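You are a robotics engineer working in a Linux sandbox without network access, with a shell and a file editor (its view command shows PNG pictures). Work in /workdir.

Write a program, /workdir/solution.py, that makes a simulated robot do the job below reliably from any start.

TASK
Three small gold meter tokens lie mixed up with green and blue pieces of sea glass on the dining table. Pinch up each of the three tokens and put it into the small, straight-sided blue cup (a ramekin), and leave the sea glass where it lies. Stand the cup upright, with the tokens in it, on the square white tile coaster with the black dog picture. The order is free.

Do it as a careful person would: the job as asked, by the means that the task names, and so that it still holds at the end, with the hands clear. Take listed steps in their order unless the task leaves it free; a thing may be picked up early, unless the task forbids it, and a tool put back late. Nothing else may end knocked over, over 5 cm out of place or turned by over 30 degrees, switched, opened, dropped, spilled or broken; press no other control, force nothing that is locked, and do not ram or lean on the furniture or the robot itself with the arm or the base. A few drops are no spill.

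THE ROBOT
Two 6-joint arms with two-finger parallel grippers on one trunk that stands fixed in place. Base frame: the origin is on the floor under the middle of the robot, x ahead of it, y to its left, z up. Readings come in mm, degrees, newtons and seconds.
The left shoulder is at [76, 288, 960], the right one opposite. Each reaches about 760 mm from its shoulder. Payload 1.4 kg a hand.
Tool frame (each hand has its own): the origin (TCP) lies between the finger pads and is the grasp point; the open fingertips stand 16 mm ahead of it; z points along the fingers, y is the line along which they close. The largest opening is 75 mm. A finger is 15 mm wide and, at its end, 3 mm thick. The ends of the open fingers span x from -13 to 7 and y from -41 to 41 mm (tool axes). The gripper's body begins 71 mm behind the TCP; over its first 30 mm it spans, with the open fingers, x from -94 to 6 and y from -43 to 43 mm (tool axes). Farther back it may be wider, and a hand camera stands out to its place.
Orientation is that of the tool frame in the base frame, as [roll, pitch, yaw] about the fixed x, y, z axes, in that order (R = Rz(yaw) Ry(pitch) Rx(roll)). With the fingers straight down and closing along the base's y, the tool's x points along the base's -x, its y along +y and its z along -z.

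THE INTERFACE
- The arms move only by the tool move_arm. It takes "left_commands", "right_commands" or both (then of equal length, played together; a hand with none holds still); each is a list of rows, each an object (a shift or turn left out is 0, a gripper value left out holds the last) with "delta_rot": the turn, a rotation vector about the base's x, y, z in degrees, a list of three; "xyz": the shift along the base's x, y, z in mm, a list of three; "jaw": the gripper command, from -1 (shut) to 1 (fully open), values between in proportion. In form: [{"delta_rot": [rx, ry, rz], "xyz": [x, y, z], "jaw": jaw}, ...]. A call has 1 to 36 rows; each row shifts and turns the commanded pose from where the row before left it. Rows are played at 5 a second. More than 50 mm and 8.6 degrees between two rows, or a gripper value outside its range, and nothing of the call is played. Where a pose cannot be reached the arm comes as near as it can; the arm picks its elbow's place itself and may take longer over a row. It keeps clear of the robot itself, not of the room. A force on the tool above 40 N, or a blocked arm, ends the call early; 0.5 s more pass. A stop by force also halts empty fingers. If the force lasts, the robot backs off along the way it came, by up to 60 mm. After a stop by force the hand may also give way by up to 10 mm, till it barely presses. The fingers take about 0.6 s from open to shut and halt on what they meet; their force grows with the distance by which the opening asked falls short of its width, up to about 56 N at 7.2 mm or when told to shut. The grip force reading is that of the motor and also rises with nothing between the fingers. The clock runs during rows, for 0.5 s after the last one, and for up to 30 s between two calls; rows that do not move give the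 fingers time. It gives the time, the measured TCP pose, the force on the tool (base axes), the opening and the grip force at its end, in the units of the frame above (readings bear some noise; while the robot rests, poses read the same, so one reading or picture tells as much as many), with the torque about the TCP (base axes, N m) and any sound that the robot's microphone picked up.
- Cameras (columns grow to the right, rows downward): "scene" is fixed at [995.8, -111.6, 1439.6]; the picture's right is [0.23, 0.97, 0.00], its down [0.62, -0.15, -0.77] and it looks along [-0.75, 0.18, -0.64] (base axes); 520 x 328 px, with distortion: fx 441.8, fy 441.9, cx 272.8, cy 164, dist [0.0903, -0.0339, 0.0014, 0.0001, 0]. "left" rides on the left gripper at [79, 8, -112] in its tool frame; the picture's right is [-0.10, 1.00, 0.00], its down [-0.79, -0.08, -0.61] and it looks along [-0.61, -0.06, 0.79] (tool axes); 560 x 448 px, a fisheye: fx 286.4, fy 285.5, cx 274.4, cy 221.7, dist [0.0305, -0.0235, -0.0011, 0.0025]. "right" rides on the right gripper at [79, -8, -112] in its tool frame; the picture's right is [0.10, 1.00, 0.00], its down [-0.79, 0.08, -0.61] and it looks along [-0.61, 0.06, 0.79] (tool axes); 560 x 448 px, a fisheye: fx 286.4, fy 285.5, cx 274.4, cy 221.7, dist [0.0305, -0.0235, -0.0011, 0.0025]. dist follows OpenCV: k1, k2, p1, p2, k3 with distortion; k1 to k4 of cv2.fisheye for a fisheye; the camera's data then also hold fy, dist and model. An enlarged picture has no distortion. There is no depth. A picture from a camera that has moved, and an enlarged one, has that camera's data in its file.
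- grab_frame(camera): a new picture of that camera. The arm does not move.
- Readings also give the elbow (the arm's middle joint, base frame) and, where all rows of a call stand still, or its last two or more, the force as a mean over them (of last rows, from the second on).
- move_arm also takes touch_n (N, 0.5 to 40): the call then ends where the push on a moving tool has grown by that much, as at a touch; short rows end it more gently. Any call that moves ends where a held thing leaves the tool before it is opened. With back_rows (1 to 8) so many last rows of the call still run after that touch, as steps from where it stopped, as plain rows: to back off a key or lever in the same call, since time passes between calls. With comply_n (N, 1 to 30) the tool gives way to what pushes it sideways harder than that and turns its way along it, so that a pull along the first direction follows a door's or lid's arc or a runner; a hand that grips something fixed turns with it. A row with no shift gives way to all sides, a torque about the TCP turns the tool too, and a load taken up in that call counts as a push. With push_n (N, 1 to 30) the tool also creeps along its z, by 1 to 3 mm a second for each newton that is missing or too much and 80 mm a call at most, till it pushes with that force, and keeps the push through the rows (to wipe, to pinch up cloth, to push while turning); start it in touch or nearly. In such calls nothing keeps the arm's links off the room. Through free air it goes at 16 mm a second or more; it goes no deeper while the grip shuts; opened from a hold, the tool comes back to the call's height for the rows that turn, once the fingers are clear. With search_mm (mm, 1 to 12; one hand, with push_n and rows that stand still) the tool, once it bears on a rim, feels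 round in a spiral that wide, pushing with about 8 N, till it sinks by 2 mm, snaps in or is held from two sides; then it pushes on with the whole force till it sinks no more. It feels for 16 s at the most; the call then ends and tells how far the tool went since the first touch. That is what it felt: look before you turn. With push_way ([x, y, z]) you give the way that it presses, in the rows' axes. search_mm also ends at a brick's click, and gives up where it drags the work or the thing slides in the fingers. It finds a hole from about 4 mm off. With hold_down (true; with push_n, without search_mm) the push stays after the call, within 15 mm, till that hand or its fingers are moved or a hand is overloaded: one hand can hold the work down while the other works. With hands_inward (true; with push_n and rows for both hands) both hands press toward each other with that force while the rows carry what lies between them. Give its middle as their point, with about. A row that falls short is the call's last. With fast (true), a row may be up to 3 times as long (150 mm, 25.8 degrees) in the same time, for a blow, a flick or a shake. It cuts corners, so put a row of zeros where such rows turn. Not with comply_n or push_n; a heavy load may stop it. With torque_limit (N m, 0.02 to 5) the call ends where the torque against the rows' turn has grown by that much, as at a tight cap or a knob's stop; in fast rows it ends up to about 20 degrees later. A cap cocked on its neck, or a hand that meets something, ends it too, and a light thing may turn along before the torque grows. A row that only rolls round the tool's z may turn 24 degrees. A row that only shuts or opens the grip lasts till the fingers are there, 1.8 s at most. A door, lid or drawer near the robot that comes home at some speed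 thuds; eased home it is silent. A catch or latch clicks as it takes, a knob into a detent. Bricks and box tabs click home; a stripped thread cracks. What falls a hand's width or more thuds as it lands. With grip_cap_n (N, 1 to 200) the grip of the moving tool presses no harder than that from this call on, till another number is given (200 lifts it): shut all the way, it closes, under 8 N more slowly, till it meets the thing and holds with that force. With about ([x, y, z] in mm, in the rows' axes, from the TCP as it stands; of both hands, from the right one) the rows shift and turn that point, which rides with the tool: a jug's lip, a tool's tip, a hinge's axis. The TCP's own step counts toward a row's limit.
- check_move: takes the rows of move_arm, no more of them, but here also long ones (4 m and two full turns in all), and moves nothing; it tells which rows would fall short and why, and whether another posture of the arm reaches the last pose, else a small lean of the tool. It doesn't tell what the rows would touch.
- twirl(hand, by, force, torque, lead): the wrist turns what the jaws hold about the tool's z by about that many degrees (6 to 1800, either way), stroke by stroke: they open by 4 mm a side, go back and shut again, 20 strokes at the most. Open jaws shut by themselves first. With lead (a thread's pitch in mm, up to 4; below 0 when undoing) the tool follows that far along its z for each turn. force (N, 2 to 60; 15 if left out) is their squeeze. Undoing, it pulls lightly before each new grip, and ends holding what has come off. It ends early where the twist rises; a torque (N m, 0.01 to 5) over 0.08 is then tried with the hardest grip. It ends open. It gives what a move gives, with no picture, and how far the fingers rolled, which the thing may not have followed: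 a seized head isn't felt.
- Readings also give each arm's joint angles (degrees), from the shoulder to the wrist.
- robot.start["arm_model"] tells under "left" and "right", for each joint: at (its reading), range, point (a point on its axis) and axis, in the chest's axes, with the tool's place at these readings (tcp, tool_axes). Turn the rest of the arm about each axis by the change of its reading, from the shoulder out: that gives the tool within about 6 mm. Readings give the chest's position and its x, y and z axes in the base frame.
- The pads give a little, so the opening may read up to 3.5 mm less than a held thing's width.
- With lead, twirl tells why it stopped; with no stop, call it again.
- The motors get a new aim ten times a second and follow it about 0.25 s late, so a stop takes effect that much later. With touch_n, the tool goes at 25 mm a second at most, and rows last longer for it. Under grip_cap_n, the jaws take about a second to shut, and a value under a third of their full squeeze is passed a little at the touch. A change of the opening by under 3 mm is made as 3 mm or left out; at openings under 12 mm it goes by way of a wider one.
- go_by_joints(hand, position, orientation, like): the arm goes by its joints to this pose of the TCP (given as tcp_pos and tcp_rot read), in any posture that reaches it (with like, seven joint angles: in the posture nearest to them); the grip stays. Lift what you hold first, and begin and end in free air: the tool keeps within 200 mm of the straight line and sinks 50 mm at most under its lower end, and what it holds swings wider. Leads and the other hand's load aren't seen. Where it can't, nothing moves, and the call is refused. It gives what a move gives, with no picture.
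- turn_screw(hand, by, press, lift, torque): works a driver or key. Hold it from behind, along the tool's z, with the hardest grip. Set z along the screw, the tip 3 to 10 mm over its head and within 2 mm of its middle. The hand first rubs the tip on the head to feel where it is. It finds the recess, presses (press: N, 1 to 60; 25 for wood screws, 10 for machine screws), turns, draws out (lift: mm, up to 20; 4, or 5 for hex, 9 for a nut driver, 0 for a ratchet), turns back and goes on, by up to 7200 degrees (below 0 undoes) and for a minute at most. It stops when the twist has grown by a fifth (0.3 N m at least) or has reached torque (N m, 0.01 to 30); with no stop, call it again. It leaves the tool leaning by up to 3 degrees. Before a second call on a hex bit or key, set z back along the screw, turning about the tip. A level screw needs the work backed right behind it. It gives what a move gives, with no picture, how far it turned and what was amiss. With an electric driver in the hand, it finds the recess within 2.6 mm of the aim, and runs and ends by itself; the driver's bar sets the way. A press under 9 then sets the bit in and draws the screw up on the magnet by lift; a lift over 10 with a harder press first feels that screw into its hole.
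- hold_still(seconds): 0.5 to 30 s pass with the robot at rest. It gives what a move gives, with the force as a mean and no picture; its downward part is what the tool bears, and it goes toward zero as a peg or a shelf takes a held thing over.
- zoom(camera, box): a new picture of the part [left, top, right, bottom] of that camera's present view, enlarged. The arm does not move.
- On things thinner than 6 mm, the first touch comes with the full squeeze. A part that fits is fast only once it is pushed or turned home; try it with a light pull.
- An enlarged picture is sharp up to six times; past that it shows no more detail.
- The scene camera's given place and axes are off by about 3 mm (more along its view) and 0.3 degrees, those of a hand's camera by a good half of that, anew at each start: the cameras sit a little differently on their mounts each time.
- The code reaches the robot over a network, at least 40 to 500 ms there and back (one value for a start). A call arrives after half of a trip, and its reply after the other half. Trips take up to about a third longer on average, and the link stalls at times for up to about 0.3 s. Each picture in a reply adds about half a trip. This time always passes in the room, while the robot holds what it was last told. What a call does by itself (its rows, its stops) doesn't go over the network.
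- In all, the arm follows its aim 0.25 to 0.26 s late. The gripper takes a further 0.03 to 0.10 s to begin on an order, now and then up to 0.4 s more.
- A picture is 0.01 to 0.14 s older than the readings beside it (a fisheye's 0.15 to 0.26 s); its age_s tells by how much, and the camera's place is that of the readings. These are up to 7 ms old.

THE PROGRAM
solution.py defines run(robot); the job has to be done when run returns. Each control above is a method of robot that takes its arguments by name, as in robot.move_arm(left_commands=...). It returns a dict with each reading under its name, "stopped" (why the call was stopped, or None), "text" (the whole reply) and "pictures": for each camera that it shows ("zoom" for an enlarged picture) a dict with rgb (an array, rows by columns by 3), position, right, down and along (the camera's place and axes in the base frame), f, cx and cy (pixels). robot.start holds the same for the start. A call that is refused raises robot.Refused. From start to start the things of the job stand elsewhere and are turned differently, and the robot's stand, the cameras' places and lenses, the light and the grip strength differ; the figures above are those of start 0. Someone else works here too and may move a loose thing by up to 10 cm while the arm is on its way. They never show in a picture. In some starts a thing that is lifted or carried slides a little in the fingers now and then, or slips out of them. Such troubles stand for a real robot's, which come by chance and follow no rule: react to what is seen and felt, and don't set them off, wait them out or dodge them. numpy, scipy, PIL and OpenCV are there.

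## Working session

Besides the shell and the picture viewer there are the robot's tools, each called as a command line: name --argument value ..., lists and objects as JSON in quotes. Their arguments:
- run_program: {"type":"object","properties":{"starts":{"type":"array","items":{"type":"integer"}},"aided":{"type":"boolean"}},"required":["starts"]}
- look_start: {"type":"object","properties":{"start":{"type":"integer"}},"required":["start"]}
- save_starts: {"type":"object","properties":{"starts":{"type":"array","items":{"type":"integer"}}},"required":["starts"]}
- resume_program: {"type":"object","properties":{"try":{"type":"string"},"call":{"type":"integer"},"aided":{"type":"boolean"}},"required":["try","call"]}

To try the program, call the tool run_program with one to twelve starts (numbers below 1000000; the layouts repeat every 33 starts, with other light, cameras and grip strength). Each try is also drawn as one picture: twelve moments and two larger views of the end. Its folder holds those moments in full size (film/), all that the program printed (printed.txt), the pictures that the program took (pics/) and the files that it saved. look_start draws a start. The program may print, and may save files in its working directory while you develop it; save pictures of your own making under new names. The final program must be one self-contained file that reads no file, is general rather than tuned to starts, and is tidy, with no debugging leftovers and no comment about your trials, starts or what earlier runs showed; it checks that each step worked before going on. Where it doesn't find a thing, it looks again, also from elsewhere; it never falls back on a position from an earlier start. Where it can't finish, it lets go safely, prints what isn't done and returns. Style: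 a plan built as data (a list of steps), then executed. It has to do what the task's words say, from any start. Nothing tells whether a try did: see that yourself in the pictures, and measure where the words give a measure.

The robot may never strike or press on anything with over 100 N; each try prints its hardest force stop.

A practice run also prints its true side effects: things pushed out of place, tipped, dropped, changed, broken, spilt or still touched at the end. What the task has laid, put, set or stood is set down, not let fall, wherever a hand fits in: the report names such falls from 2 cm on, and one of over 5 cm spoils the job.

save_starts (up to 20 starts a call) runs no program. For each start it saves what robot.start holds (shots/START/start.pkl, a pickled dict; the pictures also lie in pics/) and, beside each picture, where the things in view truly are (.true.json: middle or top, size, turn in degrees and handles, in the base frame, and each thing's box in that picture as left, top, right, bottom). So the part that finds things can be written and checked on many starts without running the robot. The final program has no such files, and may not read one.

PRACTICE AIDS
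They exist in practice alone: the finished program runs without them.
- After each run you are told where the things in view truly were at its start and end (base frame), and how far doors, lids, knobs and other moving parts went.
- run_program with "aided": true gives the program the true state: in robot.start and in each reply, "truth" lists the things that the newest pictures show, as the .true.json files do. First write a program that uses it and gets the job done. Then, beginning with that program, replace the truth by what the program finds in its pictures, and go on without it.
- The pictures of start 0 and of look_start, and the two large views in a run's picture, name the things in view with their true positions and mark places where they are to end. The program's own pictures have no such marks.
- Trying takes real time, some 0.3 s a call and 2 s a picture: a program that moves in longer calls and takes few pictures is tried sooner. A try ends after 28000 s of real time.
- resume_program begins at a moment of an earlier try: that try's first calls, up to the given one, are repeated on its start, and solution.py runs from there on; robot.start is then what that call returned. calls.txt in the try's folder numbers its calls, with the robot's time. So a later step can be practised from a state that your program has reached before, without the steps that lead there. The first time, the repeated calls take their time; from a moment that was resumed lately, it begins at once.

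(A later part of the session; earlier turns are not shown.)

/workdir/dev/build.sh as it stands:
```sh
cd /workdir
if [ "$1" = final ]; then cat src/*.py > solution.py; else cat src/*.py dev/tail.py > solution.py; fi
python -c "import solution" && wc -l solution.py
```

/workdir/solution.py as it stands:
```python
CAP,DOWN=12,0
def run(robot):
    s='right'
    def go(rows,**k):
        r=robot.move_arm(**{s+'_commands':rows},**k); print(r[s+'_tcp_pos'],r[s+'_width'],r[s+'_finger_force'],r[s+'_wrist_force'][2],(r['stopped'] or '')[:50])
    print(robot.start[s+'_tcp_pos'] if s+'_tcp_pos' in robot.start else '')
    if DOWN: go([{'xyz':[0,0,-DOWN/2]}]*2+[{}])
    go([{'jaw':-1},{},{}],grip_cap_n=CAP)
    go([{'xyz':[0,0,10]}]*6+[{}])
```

```bash
cd /workdir; ls; sh dev/build.sh; wc -l src/*; cat src/10_head.py src/50_arm.py
```

```text
dev
pics
runs
shots
solution.py
src
start0
1192 solution.py
   54 src/10_head.py
  114 src/20_views.py
  157 src/30_find.py
   69 src/40_align.py
  194 src/50_arm.py
  209 src/60_plan.py
  347 src/70_job.py
 1144 total
"""Put three gold tokens into the blue ramekin and stand it on the dog coaster.

The scene camera gives a top view of the table. The arms' readings are off by
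some degrees, so each picture of a hand camera is aligned with the wood grain
in that top view, which tells the hand's true pose. The job is planned as a
list of steps from what is seen, and planned anew whenever a step's check fails.
Lengths are in mm, angles in degrees, places in the base frame.
"""
from contextlib import suppress
from copy import copy
from dataclasses import dataclass, field, replace

import cv2
import numpy as np
from scipy.ndimage import map_coordinates
from scipy.spatial.transform import Rotation

TABLE_Z = 750.0
TOKEN_COUNT = 3
TOKEN_RADIUS, TOKEN_HEIGHT = 12.3, 3.0
GLASS_RADIUS, GLASS_HEIGHT = 12.5, 7.0
CUP_RADIUS, CUP_HEIGHT, CUP_WALL, CUP_FLOOR = 42.0, 42.0, 4.0, 5.5
COASTER_HALF, COASTER_HEIGHT = 50.0, 8.0
TIP = np.array([4.0, 0.0, 16.5])    # in tool axes: between the fingers' lowest corners when they lean
CAMERA = np.array([79.0, 0.0, -112.0])


class Trouble(Exception):
    """A step did not work out."""


def unit(angle):
    """Horizontal unit vectors for angles."""
    return np.stack([np.cos(np.radians(angle)), np.sin(np.radians(angle))], -1)


def turn(vector):
    """The rotation matrix of a rotation vector."""
    return cv2.Rodrigues(np.radians(np.asarray(vector, float)))[0]


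def turn_vector(matrix):
    return Rotation.from_matrix(matrix).as_rotvec(degrees=True)


def at_height(xy, z):
    xy = np.asarray(xy, float)[..., :2]
    return np.concatenate([xy, np.broadcast_to(z, xy.shape[:-1])[..., None]], -1)


def distance(a, b):
    return np.linalg.norm(np.asarray(a)[..., :2] - np.asarray(b)[..., :2], axis=-1)




# ------------------------------------------------------------------ the arms

PARKED = {"left": (230, 400, 985), "right": (230, -400, 985)}
FINGERTIP_BOX = [200, 100, 350, 250]    # the part of a hand's picture round its fingertips


def tool_axes(yaw, lean):
    """The tool's axes when the fingers lean from straight down toward `yaw` and close level."""
    angles = np.stack(np.broadcast_arrays(yaw, 180 - np.asarray(lean)), -1)
    return Rotation.from_euler("ZY", angles, degrees=True).as_matrix()


def hand_points(opening):
    """Points on the outline of the fingers and of the camera, from the tip, in tool axes."""
    points = [(x, y, z) for x in (62, 96) for y in (-24, 0, 24) for z in (-128, -96)]
    for z in np.linspace(-55, TIP[2], 19):
        back = np.interp(z, [-55, -31, -17, 0, 16.5], [-94, -60, -38, -22, -8])
        thickness = np.interp(z, [-55, -22, -10, 16.5], [22, 10, 6, 3])
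        points += [(x, side * (opening / 2 + y), z)
                   for x in np.linspace(back, 5, 5) for y in (0, thickness) for side in (-1, 1)]
    return np.array(points) - TIP


class Joints:
    """An arm's geometry, to tell which poses suit it."""

    def __init__(self, start, side):
        model = start["arm_model"][side]
        chest, origin = np.array(start["chest axes"]), np.array(start["chest position"])
        real = np.linalg.norm(model["axis"], axis=1) > 0.5
        self.angles, self.limits = np.array(model["at"])[real], np.array(model["range"])[real]
        self.points = np.array(model["point"])[real] @ chest + origin
        self.axes = np.array(model["axis"])[real] @ chest
        self.tool = (np.array(model["tool_axes"]) @ chest).T
        self.tip = np.array(model["tcp"]) @ chest + origin + self.tool @ TIP

    def forward(self, angles):
        """For rows of joint angles: the tip, the tool's axes, and the joints' points and axes."""
        rotation, shift = Rotation.identity(len(angles)), np.zeros((len(angles), 3))
        points, axes = [], []
        for point, axis, change in zip(self.points, self.axes, (angles - self.angles).T):
            points.append(rotation.apply(point) + shift)
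            axes.append(rotation.apply(axis))
            rotation = rotation * Rotation.from_rotvec(np.outer(change, axis), degrees=True)
            shift = points[-1] - rotation.apply(point)
        return (rotation.apply(self.tip) + shift, rotation.as_matrix() @ self.tool,
                np.stack(points, 1), np.stack(axes, 1))

    def strain(self, tips, tools):
        """For each pose a cost: it rises toward the joints' limits and a straight elbow."""
        angles = np.tile(self.angles, (len(tools), 1))
        for _ in range(16):
            tip, tool, points, axes = self.forward(angles)
            miss = np.hstack([tips - tip, 200 * np.radians(turn_vector(tools @ tool.transpose(0, 2, 1)))])
            slope = np.concatenate([np.cross(axes, tip[:, None] - points), 200 * axes], -1)
            change = np.degrees(np.linalg.solve(slope @ slope.transpose(0, 2, 1) + 25 * np.eye(6),
                                                slope @ miss[..., None])[..., 0])
            angles += change / np.maximum(np.abs(change).max(1, keepdims=True) / 20, 1)
        spare = np.minimum(angles - self.limits[:, 0], self.limits[:, 1] - angles).min(1)
        upper, lower = points[:, 2] - points[:, 1], points[:, 3] - points[:, 2]
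        bend = np.degrees(np.arctan2((np.cross(upper, lower) * axes[:, 2]).sum(1), (upper * lower).sum(1)))
        cost = np.maximum(55 - bend, 0) ** 2 / 60 + np.maximum(25 - spare, 0) ** 2 / 40
        clear_of_trunk = (tips + tools @ (CAMERA - TIP))[:, 0] > 205
        return np.where((np.abs(miss).max(1) < 1) & (spare > 8) & (bend > 30) & clear_of_trunk, cost, np.inf)


class Arm:
    """Moves one hand. Its poses are true ones: the readings with their error taken off."""

    def __init__(self, robot, side):
        self.robot, self.side = robot, side
        self.joints = Joints(robot.start, side)
        self.error = np.zeros(6)    # the turn about the TCP and the shift from reading to truth
        self.own_tip = TIP          # where its own camera sees the tip, in tool axes
        self.calibrated = False
        self.read(robot.start)
        self.aim = (self.read_place, self.read_axes)

    def read(self, reply):
        self.read_place = np.array(reply[f"{self.side}_tcp_pos"])
        self.read_axes = Rotation.from_euler("xyz", reply[f"{self.side}_tcp_rot"], degrees=True).as_matrix()
        self.opening = reply[f"{self.side}_width"]

    @property
    def axes(self):
        return turn(self.error[:3]) @ self.read_axes

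    @property
    def tip(self):
        return self.read_place + self.error[3:] + self.axes @ self.own_tip

    def play(self, rows, **options):
        """Plays rows, and keeps track of the commanded pose."""
        reply = self.robot.move_arm(**{f"{self.side}_commands": rows}, **options)
        self.read(reply)
        for row in rows:
            self.aim = (self.aim[0] + row.get("xyz", 0), turn(row.get("delta_rot", (0, 0, 0))) @ self.aim[1])
        if reply["stopped"] or any("out of reach" in name for name in reply):
            self.aim = (self.read_place, self.read_axes)
        if reply["stopped"]:
            raise Trouble(f"the {self.side} arm was {reply['stopped']}")

    def send(self, place, axes, pace):
        """Takes the commanded pose straight to a new one, by at most `pace` a row, and rests."""
        shift, rotation = place - self.aim[0], turn_vector(axes @ self.aim[1].T)
        count = int(max(np.linalg.norm(shift) / pace, np.linalg.norm(rotation) / 7)) + 1
        rows = [{"xyz": (shift / count).tolist(), "delta_rot": (rotation / count).tolist()}] * count + [{}]
        for first in range(0, len(rows), 36):
            self.play(rows[first:first + 36])

    def travel(self, tip, axes, pace=40):
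        """Commands a pose; friction leaves the hand some millimetres from it."""
        self.send(tip - axes @ self.own_tip - self.error[3:], turn(self.error[:3]).T @ axes, pace)

    def correct(self, tip, axes, pace=10, lowest=-np.inf):
        """Moves the commanded pose on by what is still missing to a pose."""
        place = self.aim[0] + tip - self.tip - (axes - self.axes) @ self.own_tip
        place[2] = max(place[2], lowest - (axes @ self.own_tip)[2] - self.error[5])
        self.send(place, turn(self.error[:3]).T @ axes @ self.read_axes.T @ self.aim[1], pace)

    def carry(self, tip, axes, pace):
        """Goes across to a pose. Friction lets go on the way, so the command stays at its height or above."""
        self.correct(tip, axes, pace, lowest=tip[2])

    def settle(self, tip, axes, across=2.0, height=4.0, pace=10):
        """Corrects till the hand is at a pose, unless something holds it back."""
        for _ in range(6):
            tilt = np.linalg.norm(turn_vector(axes @ self.axes.T))
            if distance(tip, self.tip) < across and abs(tip[2] - self.tip[2]) < height and tilt < 1.5:
                return
            self.correct(tip, axes, pace)
            if np.linalg.norm(self.aim[0] - self.read_place) > 28:
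                break
        if distance(tip, self.tip) > 3 * across or abs(tip[2] - self.tip[2]) > 3 * height:
            raise Trouble(f"the {self.side} hand does not get to its place")

    def rise(self, z):
        """Goes straight up, in short stages because the joints break free one after the other."""
        start, axes = self.tip, self.axes
        for _ in range(14):
            if self.tip[2] > z - 3:
                return
            self.correct(at_height(start, min(self.tip[2] + 12, z)), axes)
        raise Trouble(f"the {self.side} hand does not come up")

    def touch_down(self, tip, axes):
        """Lowers the hand over a place, in stages, till it bears on something at that height or above.

        It steers only while it is surely free: steering in touch would wind the soft joints up.
        """
        stalls = 0
        for _ in range(24):
            before = self.tip
            stage = np.clip(before[2] - tip[2] - 6, 4, 12)
            free = not stalls and before[2] > tip[2] + 8
            self.correct(at_height(tip if free else before, before[2] - stage), axes if free else self.axes, 4)
            stalls = stalls + 1 if before[2] - self.tip[2] < stage / 3 else 0
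            held_back = self.read_place[2] - self.aim[0][2]
            if stalls >= 2 and held_back > (5 if self.tip[2] < tip[2] + 8 else 16):
                return
            if self.tip[2] < tip[2] - 16:
                break
        raise Trouble(f"the {self.side} hand finds nothing to rest on")

    def outward(self, place):
        """The level direction from the shoulder to a place."""
        return at_height((place - self.joints.points[0])[:2] / distance(place, self.joints.points[0]), 0)

    def open_to(self, opening):
        self.play([{"jaw": opening / 37.5 - 1}, {}])

    def shut(self, force):
        self.play([{"jaw": -1}, {}, {}], grip_cap_n=force)

    def park(self):
        self.travel(np.array(PARKED[self.side], float), tool_axes(0, 10))

    def picture(self):
        return View(self.robot.grab_frame(camera=self.side)["pictures"][self.side])

    def close_up(self):
        """An enlarged picture of what is round the fingertips."""
        view = View(self.robot.zoom(camera=self.side, box=FINGERTIP_BOX)["pictures"]["zoom"])
        return view.moved(self.error, self.read_place)

    def calibrate(self):
        """Finds the fingertips in the hand's camera, which never sits quite true on its mount."""
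        self.open_to(75)
        behind = self.close_up()
        self.open_to(NEARLY_SHUT)
        self.own_tip = TIP + find_fingertips(self.close_up(), behind, self.tip, self.axes, self.opening) @ self.axes
        self.calibrated = True
```

```bash
cd /workdir; cat src/60_plan.py src/70_job.py
```

```text
# ------------------------------------------------------------------ planning

HOVER = 60.0              # the tip's height over a thing's foot on the way to it
TOKEN_OPENING, NEARLY_SHUT, RELEASE_OPENING, CUP_OPENING = 36.0, 29.0, 31.0, 36.0
CUP_GRIP_DEPTH = 25.0
CUP_CARRY = 30.0          # the cup's height over the table while it is carried
CENTRED = 10.0            # how far the cup may stand from the coaster's middle
WORK_DEPTH = 200.0        # how far in from the table's edge the hands may search or put the cup aside
AWKWARD = 32.0            # the cost of a pinch above which the cup is rather moved away
YAWS, LEANS = (angles.ravel() for angles in np.meshgrid(np.arange(-85, 86, 10), np.arange(5, 41, 5)))
TOOLS = tool_axes(YAWS, LEANS)
SIGHT = np.outer(np.linspace(0.1, 0.6, 11), CAMERA - TIP)


@dataclass
class Table:
    """What lies where. A thing's place is the middle of its foot."""
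    edge: Edge
    coaster: Coaster = None
    cup: np.ndarray = None
    tokens: list = field(default_factory=list)
    glass: list = field(default_factory=list)
    misses: list = field(default_factory=list)    # the pinches that failed, as (side, way)

    @property
    def goal(self):
        return at_height(self.coaster.middle, TABLE_Z + COASTER_HEIGHT)

    def foot_z(self, xy):
        on_coaster = self.coaster is not None and self.coaster.outside(xy) < 0
        return TABLE_Z + COASTER_HEIGHT * on_coaster


@dataclass
class Way:
    """One of the tool's orientations at a place, with its cost."""
    cost: float
    index: int
    tip: np.ndarray

    @property
    def axes(self):
        return TOOLS[self.index]


@dataclass
class Step:
    action: str
    side: str
    place: np.ndarray = None


def turned(points):
    """Points in tool axes, as they stand from the tip in each of the orientations."""
    return points @ TOOLS.transpose(0, 2, 1)


def room(points, place, radius, height):
    """How far the points stay from a round thing when they come down beside it."""
    return np.where(points[..., 2] < place[2] + height + 6, distance(points, place) - radius, np.inf).min(-1)


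def tight(gap, least):
    """The cost of a narrow gap."""
    return np.where(gap < least, np.inf, np.maximum(12 - gap, 0) ** 2 / 6)


def reach_cost(arm, tips, foot_z):
    askew = np.abs(YAWS - np.degrees(np.arctan2(*(tips - arm.joints.points[0]).T[1::-1])))
    strain = np.maximum(arm.joints.strain(tips, TOOLS), arm.joints.strain(at_height(tips, foot_z + HOVER), TOOLS))
    return strain + askew / 25


def finger_middle(depth):
    """For each orientation: where the fingers' middle is from the tip, at a rim that far above it."""
    points = turned(hand_points(0))
    ahead = (points[..., :2] * unit(YAWS)[:, None]).sum(-1)
    low = points[..., 2] < depth + 2
    middle = (np.where(low, ahead, -np.inf).max(1) + np.where(low, ahead, np.inf).min(1)) / 2
    return at_height(middle[:, None] * unit(YAWS), 0)


def pinch_costs(arm, token, table):
    """The cost of each orientation for pinching a token."""
    points = token + turned(hand_points(TOKEN_OPENING))
    cost = reach_cost(arm, token, token[2]) + (LEANS - 10) ** 2 / 25
    for side, way in table.misses:
        if side == arm.side and distance(way.tip, token) < 30:
            cost += 6 * (np.abs(YAWS - YAWS[way.index]) < 25)
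    cost += tight(room(points, table.cup, CUP_RADIUS + 1, CUP_HEIGHT), 4)
    cost += tight(room(token + turned(SIGHT), table.cup, CUP_RADIUS + 1, CUP_HEIGHT), 0) / 2
    for piece in table.glass:
        cost += tight(room(points, piece, GLASS_RADIUS, GLASS_HEIGHT), -4)
    for other in table.tokens:
        if distance(other, token) > TOKEN_RADIUS:
            cost += tight(room(points, other, TOKEN_RADIUS, TOKEN_HEIGHT), -8)
    low = points[..., 2] < TABLE_Z + COASTER_HEIGHT + 4
    cost += tight(np.where(low, table.coaster.outside(points), np.inf).min(1), 0)
    ends = token + turned(np.outer([-0.5, 0.5], [0, TOKEN_OPENING, 0]))
    return cost + tight(table.edge.inside(ends).min(1) + 4, -6)


def release_costs(arm, cup, stack):
    """The cost of each orientation for laying a token on those in the cup, and the tip's places."""
    height = CUP_FLOOR + TOKEN_HEIGHT * stack + 4
    tips = cup + [0, 0, height] - finger_middle(CUP_HEIGHT - height)
    points = tips[:, None] + turned(hand_points(RELEASE_OPENING))
    within = (points[..., 2] < cup[2] + CUP_HEIGHT + 2) & (distance(points, cup) < 2 * CUP_RADIUS)
    gap = CUP_RADIUS - CUP_WALL - np.where(within, distance(points, cup), 0).max(1)
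    return reach_cost(arm, tips, cup[2]) + tight(gap, 3), tips


def change_costs(most_lean):
    """The cost of going from one orientation to another while holding a thing."""
    lean = np.abs(LEANS[:, None] - LEANS)
    return np.where(lean > most_lean, np.inf, lean / 4 + np.abs(YAWS[:, None] - YAWS) / 40)


def cheapest(costs, tips):
    index = costs.argmin()
    return Way(costs[index], index, np.broadcast_to(tips, (len(costs), 3))[index])


def token_way(arm, token, table):
    """The best pinch of a token from which the arm also gets it into the cup."""
    onward = (change_costs(15) + release_costs(arm, table.cup, 0)[0]).min(1)
    return cheapest(pinch_costs(arm, token, table) + onward, token)


def wall_costs(arm, cup, wall):
    """The cost of each orientation for holding the cup's left (1) or right (-1) wall, and the tip's places."""
    across = at_height(wall * (CUP_RADIUS - CUP_WALL / 2) * unit(YAWS + 90), CUP_HEIGHT - CUP_GRIP_DEPTH)
    tips = cup + across - finger_middle(CUP_GRIP_DEPTH)
    return reach_cost(arm, tips, cup[2]) + np.abs(LEANS - 15) / 4, tips


def carry_costs(arm, cup, spot, wall):
    """As wall_costs, with the cost of also getting the cup to a spot."""
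    costs, tips = wall_costs(arm, cup, wall)
    return costs + (change_costs(0) + wall_costs(arm, spot, wall)[0]).min(1), tips


def cup_way(arm, cup, spot):
    """The best grip on the cup's wall with which the arm also gets it to a spot, and which wall."""
    ways = [(cheapest(*carry_costs(arm, cup, spot, wall)), wall) for wall in (1, -1)]
    return min(ways, key=lambda way: way[0].cost)


def cup_steps(arms, cup, spot):
    """The steps that take the cup to a spot with one hand; none if neither can."""
    costs = {side: cup_way(arm, cup, spot)[0].cost for side, arm in arms.items()}
    side = min(costs, key=costs.get)
    return [Step("grip_cup", side, spot), Step("stand_cup", side, spot)] if costs[side] < np.inf else []


def free_spots(table):
    """Places in the middle of the table at which the cup can stand for a while, the nearest first."""
    spots = at_height(Grid((340, -210), (600, 211), 35).xy.reshape(-1, 2), TABLE_Z)
    depth = table.edge.inside(spots)
    free = (depth > CUP_RADIUS + 15) & (depth < WORK_DEPTH) & (table.coaster.outside(spots) > CUP_RADIUS + 15)
    for thing in table.tokens + table.glass:
        free &= distance(spots, thing) > CUP_RADIUS + GLASS_RADIUS + 15
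    return sorted(spots[free], key=lambda spot: distance(spot, table.cup))


def next_token(arms, table, last_side, limit):
    """The steps for the token that is easiest to get into the cup; none if all cost over the limit."""
    ways = [(token_way(arm, token, table).cost + 3 * (side != last_side), side, token)
            for token in table.tokens for side, arm in arms.items()]
    cost, side, token = min(ways, key=lambda way: way[0])
    return [Step("pinch_token", side, token), Step("lay_token_in_cup", side)] if cost < limit else []


def token_steps(arms, table, last_side):
    """The steps for one more token, and where the cup then stands: it is moved first if it hinders."""
    for limit in (AWKWARD, np.inf):
        if steps := next_token(arms, table, last_side, limit):
            return steps, table.cup
        for spot in [table.goal] + free_spots(table):
            steps = next_token(arms, replace(table, cup=spot), None, limit - 8)
            if steps and (first := cup_steps(arms, table.cup, spot)):
                return first + steps, spot
    return [], table.cup


def coaster_steps(arms, table):
    """The steps that stand the cup on the coaster, by way of a free spot if no hand reaches both."""
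    if distance(table.cup, table.goal) <= CENTRED:
        return []
    if steps := cup_steps(arms, table.cup, table.goal):
        return steps
    for spot in free_spots(table):
        if (steps := cup_steps(arms, spot, table.goal)) and (first := cup_steps(arms, table.cup, spot)):
            return first + steps
    return []


def make_plan(arms, table):
    """The steps that are left: the tokens into the cup, then the cup on the coaster."""
    plan = []
    while table.tokens:
        steps, cup = token_steps(arms, table, plan[-1].side if plan else None)
        if not steps:
            break
        plan += steps
        table = replace(table, cup=cup, tokens=[token for token in table.tokens if token is not steps[-2].place])
    return plan + coaster_steps(arms, table)


# ----------------------------------------------------------------- the steps

SEARCH_SPOTS = [(x, y) for y in (0, 130, -130, 260, -260) for x in (340, 440, 540)]
ATTEMPTS = 12


@dataclass
class Grip:
    """How a kind of thing is held."""
    name: str
    force: float
    widths: tuple     # the openings between which the thing is in the fingers
    release: float
    carry_z: float    # the tip's height while the thing is carried


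TOKEN_GRIP = Grip("token", 25, (19, 28), RELEASE_OPENING, TABLE_Z + HOVER)
CUP_GRIP = Grip("cup", 45, (0.8, 14), CUP_OPENING, TABLE_Z + CUP_CARRY + CUP_HEIGHT - CUP_GRIP_DEPTH)


@dataclass
class Load:
    """What a hand holds, and where and how it was taken."""
    arm: Arm
    grip: Grip
    way: Way
    wall: int = 0

    @property
    def held(self):
        return self.grip.widths[0] < self.arm.opening < self.grip.widths[1]

    def check(self):
        if not self.held:
            raise Trouble(f"the {self.grip.name} is not in the fingers")


def nearest(places, place, within):
    return min((other for other in places if distance(other, place) < within),
               key=lambda other: distance(other, place), default=None)


def merged(known, seen):
    """The places seen now, and those known before that are other ones."""
    return seen + [place for place in known if nearest(seen, place, 22) is None]


class Job:
    def __init__(self, robot):
        self.robot = robot
        self.arms = {side: Arm(robot, side) for side in PARKED}
        self.busy = set(self.arms)    # the arms that are not parked
        self.random = np.random.default_rng(0)
        self.table = self.grain = self.load = None
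        self.no_tokens = []           # places at which a close look showed no token
        self.misses = []
        self.in_cup = 0
        self.lost = 0                 # tokens that a search of the whole table did not show

    # Looking

    def survey(self):
        """Finds everything anew: with the scene camera, then with the hands' for what is missing."""
        self.park()
        scene = View(self.robot.grab_frame(camera="scene")["pictures"]["scene"])
        boxes = [scene.box_round([(x, y + width, TABLE_Z) for x in (270, 680) for width in (0, 220)])
                 for y in range(-440, 300, 220)]
        views = [View(self.robot.zoom(camera="scene", box=box)["pictures"]["zoom"]) for box in boxes if box]
        table = self.table = Table(find_edge(views), misses=self.misses)
        self.grain = Grain(views, table.edge)
        self.note(views, WORK_AREA, self.no_tokens)
        spots = [spot for spot in SEARCH_SPOTS if 0 < table.edge.inside(spot) < WORK_DEPTH]
        if table.cup is not None:
            behind = table.cup[:2] - scene.place[:2]
            spots.insert(0, table.cup[:2] + 50 * behind / np.linalg.norm(behind))
        for spot in spots:
            if table.cup is None or table.coaster is None or self.unseen() > self.lost:
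                self.search(at_height(spot, TABLE_Z))
        self.lost = self.unseen()
        if table.cup is None or table.coaster is None:
            raise Trouble("the cup or the coaster is not to be seen")

    def unseen(self):
        """How many tokens are neither on the table nor known to be in the cup."""
        return max(TOKEN_COUNT - self.in_cup - len(self.table.tokens), 0)

    def search(self, spot):
        ways = {arm: cheapest(reach_cost(arm, spot, TABLE_Z + 30) + np.abs(LEANS - 10) / 4, spot)
                for arm in self.arms.values()}
        arm = min(ways, key=lambda arm: ways[arm].cost)
        if ways[arm].cost < np.inf:
            self.hover(arm, ways[arm], TABLE_Z + 30 + HOVER)
            self.note([self.look(arm)], Grid.round(spot, 190, 1.0))

    def note(self, views, grid, no_tokens=()):
        """Enters what the views show of a part of the table, and gives the tokens among it."""
        table = self.table
        table.coaster = find_coaster(views, grid, table.edge, 0.45 if table.coaster else 0.3) or table.coaster
        least = 0.25 if table.cup is None else 0.4
        cup = find_cup(views, grid, TABLE_Z, least)
        if cup is not None and table.foot_z(cup) > TABLE_Z:
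            cup = find_cup(views, grid, table.foot_z(cup), least)
        table.cup = table.cup if cup is None else cup
        free = table.edge.inside(grid.xy) > -10
        if cup is not None:
            free &= distance(grid.xy, cup) > CUP_RADIUS
        for place in no_tokens:
            free &= distance(grid.xy, place) > TOKEN_RADIUS
        tokens = [at_height(token, table.foot_z(token))
                  for token in find_tokens(views, grid, free, TOKEN_COUNT - self.in_cup)]
        table.tokens = merged(table.tokens, tokens)
        table.glass = [piece for piece in merged(table.glass, find_glass(views, grid))
                       if table.edge.inside(piece) > -10 and nearest(table.tokens, piece, 14) is None]
        return tokens

    def look(self, arm):
        """A picture from a hand with its true pose, which also renews the arm's error."""
        view = arm.picture()
        fits, guess = [], arm.error
        for _ in range(8):
            fits.append(self.grain.align(view, arm.read_place, guess, self.random))
            if fits[-1][1] > 0.2:
                break
            guess = self.random.normal(0, 0.6 * Grain.USUAL_ERROR)
        error, fit = max(fits, key=lambda result: result[1])
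        if fit > 0.12:
            arm.error = error
        return view.moved(arm.error, arm.read_place)

    def undone(self):
        """What of the job is not seen to be done."""
        table, items = self.table, []
        if table is None or table.cup is None or table.coaster is None:
            return ["the cup or the coaster was not found"]
        if table.tokens:
            items.append(f"{len(table.tokens)} token(s) still lie on the table")
        if self.unseen():
            items.append(f"{self.unseen()} token(s) are not on the table and were not seen to go into the cup")
        if distance(table.cup, table.goal) > CENTRED:
            items.append("the cup does not stand on the middle of the coaster")
        return items

    # Moving

    def park(self, but=None):
        for side in sorted(self.busy - {but}):
            self.arms[side].park()
            self.busy.remove(side)

    def hover(self, arm, way, z):
        """Takes a hand over a place, clear of everything on the table."""
        if way.cost == np.inf:
            raise Trouble(f"the {arm.side} hand has no way to its work")
        self.park(but=arm.side)
        if not arm.calibrated:
            arm.calibrate()
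        if arm.side not in self.busy:
            self.busy.add(arm.side)
            arm.travel(at_height(way.tip, z + 15), way.axes)
        else:
            arm.carry(at_height(way.tip, z), way.axes, 20 if self.load else 40)
        if self.load:
            self.load.check()

    def take(self, load):
        """Shuts the fingers on a thing and lifts it."""
        self.load = load
        load.arm.shut(load.grip.force)
        load.check()
        load.arm.rise(load.grip.carry_z)
        load.check()

    def release(self):
        load, self.load = self.load, None
        load.arm.open_to(load.grip.release)

    def let_go(self):
        """Puts back what is held, and lifts the hands clear."""
        if self.load:
            arm, home, carry_z = self.load.arm, self.load.way, self.load.grip.carry_z
            with suppress(Trouble):
                if self.load.held:
                    if distance(arm.tip, home.tip) > 8:
                        arm.rise(carry_z)
                        arm.carry(at_height(home.tip, carry_z), home.axes, 20)
                    arm.touch_down(home.tip, home.axes)
            self.release()
        for side in self.busy:
            with suppress(Trouble):
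                self.arms[side].rise(TABLE_Z + COASTER_HEIGHT + HOVER)

    def token_below(self, arm, token):
        """Takes a hand over a token, turned so that the fingers have room beside it."""
        for _ in range(4):
            way = token_way(arm, token, self.table)
            self.hover(arm, way, self.table.cup[2] + HOVER)
            view = self.look(arm)
            seen = nearest(self.note([view], Grid.round(token, 170, 1.0)), token, 25)
            if seen is None and nearest(self.table.glass, token, 25) is None:
                seen = find_token_rim(view, token, 20)
            if seen is None:
                self.no_tokens.append(token)
                raise Trouble("the token is not where it was")
            token, self.table.tokens = seen, merged(self.table.tokens, [seen])
            if pinch_costs(arm, token, self.table)[way.index] < way.cost + 8:
                return replace(way, tip=token)
        raise Trouble("there is no room to pinch the token")

    def straddle(self, arm, way):
        """Sets the fingertips on the table, one on each side of the token's middle.

        They come down slanting toward the shoulder, which keeps each joint's friction on one side.
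        """
        along, across = at_height(unit(YAWS[way.index] + np.array([0, 90])), 0)
        ahead = along * (LEANS[way.index] - 22) / 8
        approach = 3 * arm.outward(way.tip) + [0, 0, 22]
        arm.open_to(TOKEN_OPENING)
        arm.settle(way.tip + [0, 0, HOVER], way.axes, across=4, height=20)
        arm.settle(way.tip + approach, way.axes, across=3)
        token = find_token_rim(arm.picture().moved(arm.error, arm.read_place), way.tip, 12)
        if token is None:
            self.no_tokens.append(way.tip)
            raise Trouble("no token shows under the hand")
        target = token + ahead
        for tolerance in (2.0, 2.5, 3.0, 3.5, 4.0):
            arm.touch_down(target, way.axes)
            arm.open_to(NEARLY_SHUT)
            seen = find_token_rim(arm.close_up(), arm.tip, 14)
            if seen is None:
                raise Trouble("the token is not between the fingers")
            off = seen + ahead - arm.tip
            if abs(off @ along) < tolerance and abs(off @ across) < 4:
                return
            target = at_height(arm.tip + off, token[2])
            arm.open_to(TOKEN_OPENING)
            arm.rise(token[2] + 30)
            arm.settle(target + approach, way.axes, across=3)
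        raise Trouble("the fingers do not come down beside the token")

    def cup_seen(self, view):
        """Renews the cup's place from a hand's picture, and tells how far that is from the one before."""
        before = self.table.cup
        cup = find_cup([view], Grid.round(before, 170, 1.0), before[2])
        if cup is None:
            raise Trouble("the cup is not where it was")
        moved = distance(cup, before)
        self.table.cup = at_height(cup, before[2] if moved < 20 else self.table.foot_z(cup))
        return moved

    def cup_below(self, arm, costs_at):
        """Takes a hand over the cup, turned as is best by the costs and the tips that a function gives."""
        for _ in range(4):
            before = self.table.cup
            way = cheapest(*costs_at(before))
            self.hover(arm, way, before[2] + HOVER)
            if self.cup_seen(self.look(arm)) < 8:
                return replace(way, tip=way.tip + self.table.cup - before)
        raise Trouble("the cup does not stay in its place")

    def spot_below(self, arm, spot):
        """Carries the cup over a spot. One on the coaster follows the coaster."""
        for _ in range(4):
            costs, tips = wall_costs(arm, spot, self.load.wall)
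            way = cheapest(costs + change_costs(0)[self.load.way.index], tips)
            self.hover(arm, way, CUP_GRIP.carry_z)
            view, before = self.look(arm), spot
            if spot[2] > TABLE_Z:
                coaster = find_coaster([view], Grid.round(spot, 190, 1.0), self.table.edge)
                if coaster is None:
                    raise Trouble("the coaster is not where it was")
                self.table.coaster = coaster
                spot = self.table.goal
            if distance(spot, before) < 15:
                return replace(way, tip=way.tip + spot - before), spot
        raise Trouble("the coaster does not stay in its place")

    # The steps of a plan

    def pinch_token(self, arm, token):
        way = token_way(arm, token, self.table)
        try:
            way = self.token_below(arm, token)
            self.straddle(arm, way)
            self.take(Load(arm, TOKEN_GRIP, replace(way, tip=arm.tip)))
        except Trouble:
            self.misses.append((arm.side, way))
            raise
        self.table.tokens = [other for other in self.table.tokens if distance(other, way.tip) > TOKEN_RADIUS]

    def lay_token_in_cup(self, arm, _):
        def costs_at(cup):
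            costs, tips = release_costs(arm, cup, min(self.in_cup, TOKEN_COUNT - 1))
            return costs + change_costs(15)[self.load.way.index], tips

        way = self.cup_below(arm, costs_at)
        arm.settle(at_height(way.tip, self.table.cup[2] + HOVER), way.axes, height=12)
        arm.settle(way.tip + [0, 0, 14], way.axes, across=3)
        arm.settle(way.tip, way.axes, across=3, height=3, pace=5)
        self.load.check()
        self.release()
        arm.rise(self.table.cup[2] + HOVER + 5)
        view = self.look(arm)
        if self.cup_seen(view) > 12 or not holds_gold(view, self.table.cup):
            raise Trouble("the token does not show in the cup")
        self.in_cup += 1

    def grip_cup(self, arm, spot):
        wall = cup_way(arm, self.table.cup, spot)[1]
        way = self.cup_below(arm, lambda cup: carry_costs(arm, cup, spot, wall))
        arm.open_to(CUP_OPENING)
        arm.settle(at_height(way.tip, self.table.cup[2] + HOVER), way.axes, height=12)
        arm.settle(way.tip + [0, 0, 10], way.axes, across=3)
        arm.settle(way.tip, way.axes, height=3, pace=5)
        self.take(Load(arm, CUP_GRIP, way, wall))

    def stand_cup(self, arm, spot):
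        way, spot = self.spot_below(arm, spot)
        arm.settle(at_height(way.tip, CUP_GRIP.carry_z), way.axes, height=12)
        self.load.check()
        arm.touch_down(way.tip, way.axes)
        self.release()
        arm.rise(spot[2] + HOVER + 5)
        self.table.cup = spot
        if self.cup_seen(self.look(arm)) > 20:
            raise Trouble("the cup does not stand where it was set down")


def run(robot):
    job = Job(robot)
    for _ in range(ATTEMPTS):
        try:
            job.let_go()
            job.survey()
            plan = make_plan(job.arms, job.table)
            if not plan:
                break
            for step in plan:
                getattr(job, step.action)(job.arms[step.side], step.place)
        except (Trouble, robot.Refused) as trouble:
            print(f"Looking and planning anew: {trouble}.")
    with suppress(Trouble, robot.Refused):
        job.let_go()
        job.park()
    undone = job.undone()
    print("Not done: " + "; ".join(undone) if undone else "The tokens are in the cup, which stands on the coaster.")
```

```bash
cd /workdir; cat src/20_views.py src/30_find.py src/40_align.py
```

```text
# ------------------------------------------------------------------ pictures

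class View:
    """A picture with the place and the axes of its camera."""

    def __init__(self, picture):
        self.lens = picture
        self.rgb = np.asarray(picture["rgb"], np.float32)
        self.place = np.array(picture["position"], float)
        axes = np.array([picture[name] for name in ("right", "down", "along")], float).T
        self.axes = Rotation.from_matrix(axes).as_matrix()

    def moved(self, error, pivot):
        """This view with its camera turned about a pivot and shifted."""
        view, rotation = copy(self), turn(error[:3])
        view.axes, view.place = rotation @ self.axes, pivot + rotation @ (self.place - pivot) + error[3:]
        return view

    def on_level(self, rays, z):
        """Where rays, given in the camera's axes, meet the level z."""
        rays = rays @ self.axes.T
        return self.place + rays * (z - self.place[2]) / rays[..., 2:]

    def pixels(self, points):
        """The pixels of points, and whether they lie in the picture."""
        x, y, z = np.moveaxis((points - self.place) @ self.axes, -1, 0)
        off_axis = np.hypot(x, y) + 1e-9
        angle = np.arctan2(off_axis, z)
        k = self.lens.get("dist")
        if self.lens.get("model") == "fisheye":
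            radius = angle * np.polyval([*k[3::-1], 1.0], angle ** 2)
        else:
            radius = np.tan(np.minimum(angle, 1.0))
            if k is not None:
                radius = radius * np.polyval([k[1], k[0], 1.0], radius ** 2)
        u = self.lens["cx"] + self.lens["f"] * x * radius / off_axis
        v = self.lens["cy"] + self.lens.get("fy", self.lens["f"]) * y * radius / off_axis
        rows, columns = self.rgb.shape[:2]
        seen = (u > 1) & (u < columns - 2) & (v > 1) & (v < rows - 2) & (angle < 1.0)
        return np.stack([u, v], -1).astype(np.float32), seen

    def colours(self, points):
        """The colours at a 2D array of points, and which of them are seen."""
        pixels, seen = self.pixels(points)
        colours = cv2.remap(self.rgb, pixels, None, cv2.INTER_LINEAR, borderMode=cv2.BORDER_REPLICATE)
        return colours, seen

    def box_round(self, points):
        """The part of the picture that holds the points, or None."""
        pixels = self.pixels(np.asarray(points, float))[0].reshape(-1, 2)
        size = self.rgb.shape[1::-1]
        low, high = np.clip(pixels.min(0), 0, size), np.clip(pixels.max(0), 0, size)
        return [int(v) for v in (*low, *high)] if (high - low).min() > 12 else None


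class Grid:
    """A raster over the table: rows run along x, columns along y."""

    def __init__(self, low, high, step):
        self.low, self.step = np.array(low, float), step
        lines = [np.arange(a, b, step) for a, b in zip(low, high)]
        self.xy = np.stack(np.meshgrid(*lines, indexing="ij"), -1)

    @classmethod
    def round(cls, middle, half, step):
        return cls(np.asarray(middle)[:2] - half, np.asarray(middle)[:2] + half, step)

    def top_view(self, views, z):
        """The views blended on the level z, and where any of them sees it."""
        total, weights = 0.0, 0.0
        for view in views:
            colours, seen = view.colours(at_height(self.xy, z))
            inset = cv2.distanceTransform(seen.astype(np.uint8), cv2.DIST_L2, 3)
            weight = np.minimum(inset, 25) ** 2 + 1e-6
            total, weights = total + colours * weight[..., None], weights + weight
        return (total / weights[..., None]).astype(np.float32), weights > 0.5

    def read(self, image, xy):
        """An image's values at places, given as a 2D array of them."""
        index = ((xy - self.low) / self.step).astype(np.float32)
        return cv2.remap(np.asarray(image, np.float32), index[..., 1], index[..., 0],
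                         cv2.INTER_LINEAR, borderMode=cv2.BORDER_REPLICATE)


WORK_AREA = Grid((220, -460), (720, 460), 1.0)


def blur(image, sigma):
    return cv2.GaussianBlur(np.asarray(image, np.float32), (0, 0), sigma)


def shrink(mask, by):
    kernel = cv2.getStructuringElement(cv2.MORPH_ELLIPSE, (2 * by + 1, 2 * by + 1))
    return cv2.erode(mask.astype(np.uint8), kernel) > 0


def grow(mask, by):
    return ~shrink(~mask, by)


def warmth(image):
    """High on wood and gold, near zero on white and grey, below zero on blue."""
    return (image[..., 0] - image[..., 2]) / (image[..., 0] + image[..., 2] + 12)


def brightness(image):
    return np.log(image.mean(-1) + 8)


def peaks(score, least, apart):
    """The indices of a score's local maxima, best first."""
    top = cv2.dilate(score, np.ones((2 * apart + 1, 2 * apart + 1), np.uint8))
    found = np.argwhere((score >= top) & (score > least))
    return [tuple(index) for index in sorted(found, key=lambda index: -score[tuple(index)])]


# ------------------------------------------------------------ finding things

def is_cool(image):
    """Green or blue, as the sea glass and the cup are."""
    return np.maximum(image[..., 1], image[..., 2]) > 1.12 * image[..., 0] + 3


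class Top:
    """A top view of one level, with the edges in it."""

    def __init__(self, views, grid, z, faint=0.05):
        self.grid = grid
        self.image, self.seen = grid.top_view(views, z)
        down, across = np.gradient(blur(np.log(self.image + 8), 0.5 / grid.step), grid.step, axis=(0, 1))
        doubled = ((down + 1j * across) ** 2).mean(-1)
        self.edges = shrink(self.seen, 2) * doubled / (np.abs(doubled) + faint ** 2)

    def offsets(self, reach):
        line = np.arange(-int(reach / self.grid.step), int(reach / self.grid.step) + 1) * self.grid.step
        return line[:, None] + 1j * line

    def share(self, mask, radius):
        """The share of a mask in the disc round each place."""
        disc = np.abs(self.offsets(radius)) <= radius
        return cv2.filter2D(mask.astype(np.float32), -1, (disc / disc.sum()).astype(np.float32))

    def outline(self, size, inner, outer, sector=True):
        """How well the edges round each place follow the contours of `size` between two values."""
        down, across = np.gradient(size)
        band = (size >= inner) & (size <= outer) & sector
        kernel = band * np.exp(2j * np.arctan2(across, down)) / band.sum()
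        return sum(cv2.filter2D(part(self.edges).astype(np.float32), -1, part(kernel).astype(np.float32),
                                borderType=cv2.BORDER_CONSTANT) for part in (np.real, np.imag))

    def rings(self, inner, outer, towards=0, spread=180):
        offsets = self.offsets(outer + 1)
        sector = np.abs(np.angle(offsets * np.exp(-1j * np.radians(towards)), deg=True)) <= spread
        return self.outline(np.abs(offsets), inner, outer, sector)

    def square(self, angle, inner, outer):
        turned = self.offsets(1.5 * outer) * np.exp(-1j * np.radians(angle))
        return self.outline(np.maximum(np.abs(turned.real), np.abs(turned.imag)), inner, outer)

    def best(self, score):
        index = np.unravel_index(score.argmax(), score.shape)
        return score[index], self.grid.xy[index]


@dataclass
class Edge:
    """The table's near edge."""
    angle: float
    offset: float

    def inside(self, xy):
        """How far places lie in from the edge."""
        return np.asarray(xy)[..., :2] @ unit(self.angle) - self.offset


@dataclass
class Coaster:
    middle: np.ndarray
    angle: float

    def outside(self, xy):
        """How far places lie out from its sides."""
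        sides = (np.asarray(xy)[..., :2] - self.middle) @ unit(np.array([self.angle, self.angle + 90])).T
        return np.abs(sides).max(-1) - COASTER_HALF


def find_edge(views):
    """The long line at which the paler floor gives way to the table's wood."""
    image, seen = WORK_AREA.top_view(views, TABLE_Z)
    slope = np.stack(np.gradient(blur(warmth(image), 1.5)), -1)
    steep = shrink(seen, 6) & (np.linalg.norm(slope, axis=-1) > 0.005)
    places, slope = WORK_AREA.xy[steep], slope[steep] / np.linalg.norm(slope[steep], axis=-1)[:, None]
    lines = []
    for angle in np.arange(-70, 70, 0.5):
        votes, offsets = np.histogram(places[slope @ unit(angle) > 0.95] @ unit(angle), np.arange(0, 600))
        votes = np.convolve(votes, [1, 2, 3, 2, 1], "same")
        lines.append((votes.max(), angle, offsets[votes.argmax()] + 0.5))
    return Edge(*max(lines)[1:])


def find_cup(views, grid, foot_z, least=0.35):
    """The middle of the blue cup's rim, or None."""
    top = Top(views, grid, foot_z + CUP_HEIGHT, 0.03)
    blue = top.share(is_cool(top.image) & top.seen, CUP_RADIUS)
    score, xy = top.best(top.rings(CUP_RADIUS - CUP_WALL - 1.5, CUP_RADIUS + 1.5) * np.minimum(blue / 0.5, 1))
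    return at_height(xy, foot_z) if score > least else None


def find_coaster(views, grid, edge, least=0.25):
    """The white square on the table, or None. The cup may hide half of it."""
    top = Top(views, grid, TABLE_Z + COASTER_HEIGHT - 1, 0.03)
    on_table, light = edge.inside(grid.xy) > 15, brightness(top.image)
    usual = np.median(light[top.seen & on_table]) if (top.seen & on_table).any() else np.inf
    white = top.seen & (warmth(top.image) < 0.33) & ~is_cool(top.image) & (light > usual - 0.1)
    likely = on_table * np.minimum(top.share(white, COASTER_HALF) / 0.25, 1)
    squares = [(*top.best(top.square(angle, COASTER_HALF - 3, COASTER_HALF + 2) * likely), angle)
               for angle in range(0, 90, 3)]
    score, xy, angle = max(squares, key=lambda square: square[0])
    return Coaster(xy, angle) if score > least else None


def find_tokens(views, grid, allowed, wanted):
    """The places of golden discs that are full of rings. Faint ones count only up to the number wanted."""
    top = Top(views, grid, TABLE_Z + TOKEN_HEIGHT)
    sides = np.sort([top.rings(4.5, TOKEN_RADIUS + 1, angle, 60) for angle in range(0, 360, 60)], 0)
    golden = np.clip(top.share(warmth(top.image), TOKEN_RADIUS) / 0.27, 0, 1)
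    score = sides[:3].mean(0) * top.share(np.abs(top.edges), TOKEN_RADIUS) * golden
    score *= allowed & (top.share(is_cool(top.image) | ~top.seen, TOKEN_RADIUS) < 0.3)
    return [grid.xy[index] for rank, index in enumerate(peaks(score, 0.12, int(14 / grid.step)))
            if rank < wanted or score[index] > 0.2]


def find_glass(views, grid):
    image, seen = grid.top_view(views, TABLE_Z + GLASS_HEIGHT / 2)
    _, _, stats, middles = cv2.connectedComponentsWithStats(
        grow(shrink(is_cool(image) & seen, 3), 3).astype(np.uint8))
    areas = stats[:, cv2.CC_STAT_AREA] * grid.step ** 2
    return [at_height(grid.low + middle[::-1] * grid.step, TABLE_Z)
            for middle, area in zip(middles, areas) if 120 < area < 900]


def holds_gold(view, cup):
    """Whether gold shows on the floor of the cup."""
    grid = Grid.round(cup, CUP_RADIUS, 1.0)
    image, seen = grid.top_view([view], cup[2] + CUP_FLOOR + TOKEN_HEIGHT)
    return (seen & (distance(grid.xy, cup) < CUP_RADIUS - 2 * CUP_WALL) & (warmth(image) > 0.15)).sum() > 60


def find_token_rim(view, expected, reach):
    """The middle of a token from close by, or None. Its face may mirror anything, so its rim alone counts."""
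    top = Top([view], Grid.round(expected, reach + 16, 0.25), expected[2] + TOKEN_HEIGHT - 0.5, 0.08)
    sides = [top.rings(TOKEN_RADIUS - 2.3, TOKEN_RADIUS + 0.3, angle, 45) for angle in range(0, 360, 45)]
    score, xy = top.best(np.sort(sides, 0)[:6].mean(0) * (distance(top.grid.xy, expected) < reach))
    return at_height(xy, expected[2]) if score > 0.33 else None


def find_fingertips(view, behind, tip, axes, opening):
    """How far the fingertips are off their expected place. `behind` shows the same with the fingers wide open."""
    corners = np.array([(-22, 0, 0), (-8, 0, 16.5), (4.5, 0, 16.5), (4.5, 2, 16.5), (5, 6.3, -10)])
    outward = np.array([(0, -0.5, 0), (0, -0.5, 0), (0.5, 0, 0.3), (0, 0.5, 0)])
    outline = np.linspace(corners[:-1], corners[1:], 12)[1:-1] + [0, opening / 2, 0]
    shifts = Grid.round((0, 0), 7, 0.2).xy.reshape(-1, 1, 2) @ view.axes.T[:2]
    covered = copy(view)
    covered.rgb = np.minimum(np.abs(blur(np.log((view.rgb + 8) / (behind.rgb + 8)), 1)).max(-1), 0.3)
    found = []
    for mirror in ([1, 1, 1], [1, -1, 1]):
        outside, inside = (
            covered.colours(tip + shifts + ((outline + way * outward) * mirror - TIP).reshape(-1, 3) @ axes.T)[0]
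            for way in (1, -1))
        found.append(shifts[(inside - outside).mean(1).argmax(), 0])
    return np.mean(found, 0)


# ------------------------------------- aligning hand pictures with the grain

class Grain:
    """The table's wood grain, as the scene camera sees it from above."""

    PATCH = 16
    ROUNDS = ((36, 3, 3.0, 6.0), (10, 1, 0.7, 2.0), (5, 0, 0.3, 1.0))    # reach, slack, degrees, mm
    USUAL_ERROR = np.array([4, 4, 4, 8, 8, 8])

    def __init__(self, views, edge):
        self.on_table = edge.inside(WORK_AREA.xy) > 0
        self.pattern, self.wood = self.extract(*WORK_AREA.top_view(views, TABLE_Z))

    def extract(self, image, seen):
        """The grain without light and shade, and where there is bare wood."""
        red, green, blue = np.moveaxis(blur(image, 1.2), -1, 0)
        wood = shrink(seen & self.on_table & (blue < 0.75 * red) & (red > 1.1 * green) & (red > 25), 3)

        def mean(values, sigma):
            return blur(values * wood, sigma) / (blur(wood, sigma) + 1e-3)

        tint = np.log(np.maximum(image @ [1, 1, -1.5], 8))
        detail = mean(tint, 1.2) - mean(tint, 7)
        detail /= np.sqrt(mean(detail ** 2, 12) + 0.005 ** 2)
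        return np.clip(detail, -2.5, 2.5) * wood, wood

    def matches(self, view, reach, slack):
        """Patches of a view's grain: their places, and how well they fit at each shift."""
        image, seen = WORK_AREA.top_view([view], TABLE_Z)
        near = distance(WORK_AREA.xy, view.place) < max(2.2 * (view.place[2] - TABLE_Z), 280)
        pattern, wood = self.extract(image, seen & near)
        padded, half = np.pad(self.pattern, reach), self.PATCH
        places, fits = [], []
        for i in range(half, wood.shape[0] - half, 2 * half):
            for j in range(half, wood.shape[1] - half, 2 * half):
                patch = np.s_[i - half:i + half, j - half:j + half]
                if wood[patch].mean() > 0.3 and self.wood[patch].mean() > 0.1:
                    round_it = padded[i - half:i + half + 2 * reach, j - half:j + half + 2 * reach]
                    fit = cv2.matchTemplate(round_it, pattern[patch], cv2.TM_CCORR) / (2 * half) ** 2
                    fits.append(blur(cv2.dilate(fit, np.ones((slack, slack))), slack / 2) if slack else fit)
                    places.append(at_height(WORK_AREA.xy[i, j], TABLE_Z))
        return np.array(places), np.array(fits)

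    def align(self, view, pivot, error, random):
        """The turn about the pivot and the shift that lay a view's grain on the table's, and the fit."""
        for reach, slack, degrees, mm in self.ROUNDS:
            moved = view.moved(error, pivot)
            places, fits = self.matches(moved, reach, slack)
            if len(places) < 12:
                return error, 0.0
            rays = (places - moved.place) @ moved.axes
            slopes = np.array([view.moved(error + 0.1 * e, pivot).on_level(rays, TABLE_Z) - places
                               for e in np.eye(6)])[..., :2] / 0.1

            def fit(changes):
                shifts = np.moveaxis(np.tensordot(changes, slopes, 1), -1, 0) + reach
                which = np.broadcast_to(np.arange(len(fits)), shifts.shape[1:])
                return map_coordinates(fits, [which, *shifts], order=1).sum(-1)

            mean, spread = np.zeros(6), np.diag([degrees ** 2] * 3 + [mm ** 2] * 3)
            for count in [100 * reach] + [800] * 13:
                changes = random.multivariate_normal(mean, spread, count)
                merit = fit(changes) - 0.1 * (((error + changes) / self.USUAL_ERROR) ** 2).sum(-1)
                best = changes[np.argsort(-merit)[:60]]
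                mean, spread = best.mean(0), np.cov(best.T) + 0.2 * spread
            error = error + mean
        return error, fit(mean[None])[0] / len(places)
```

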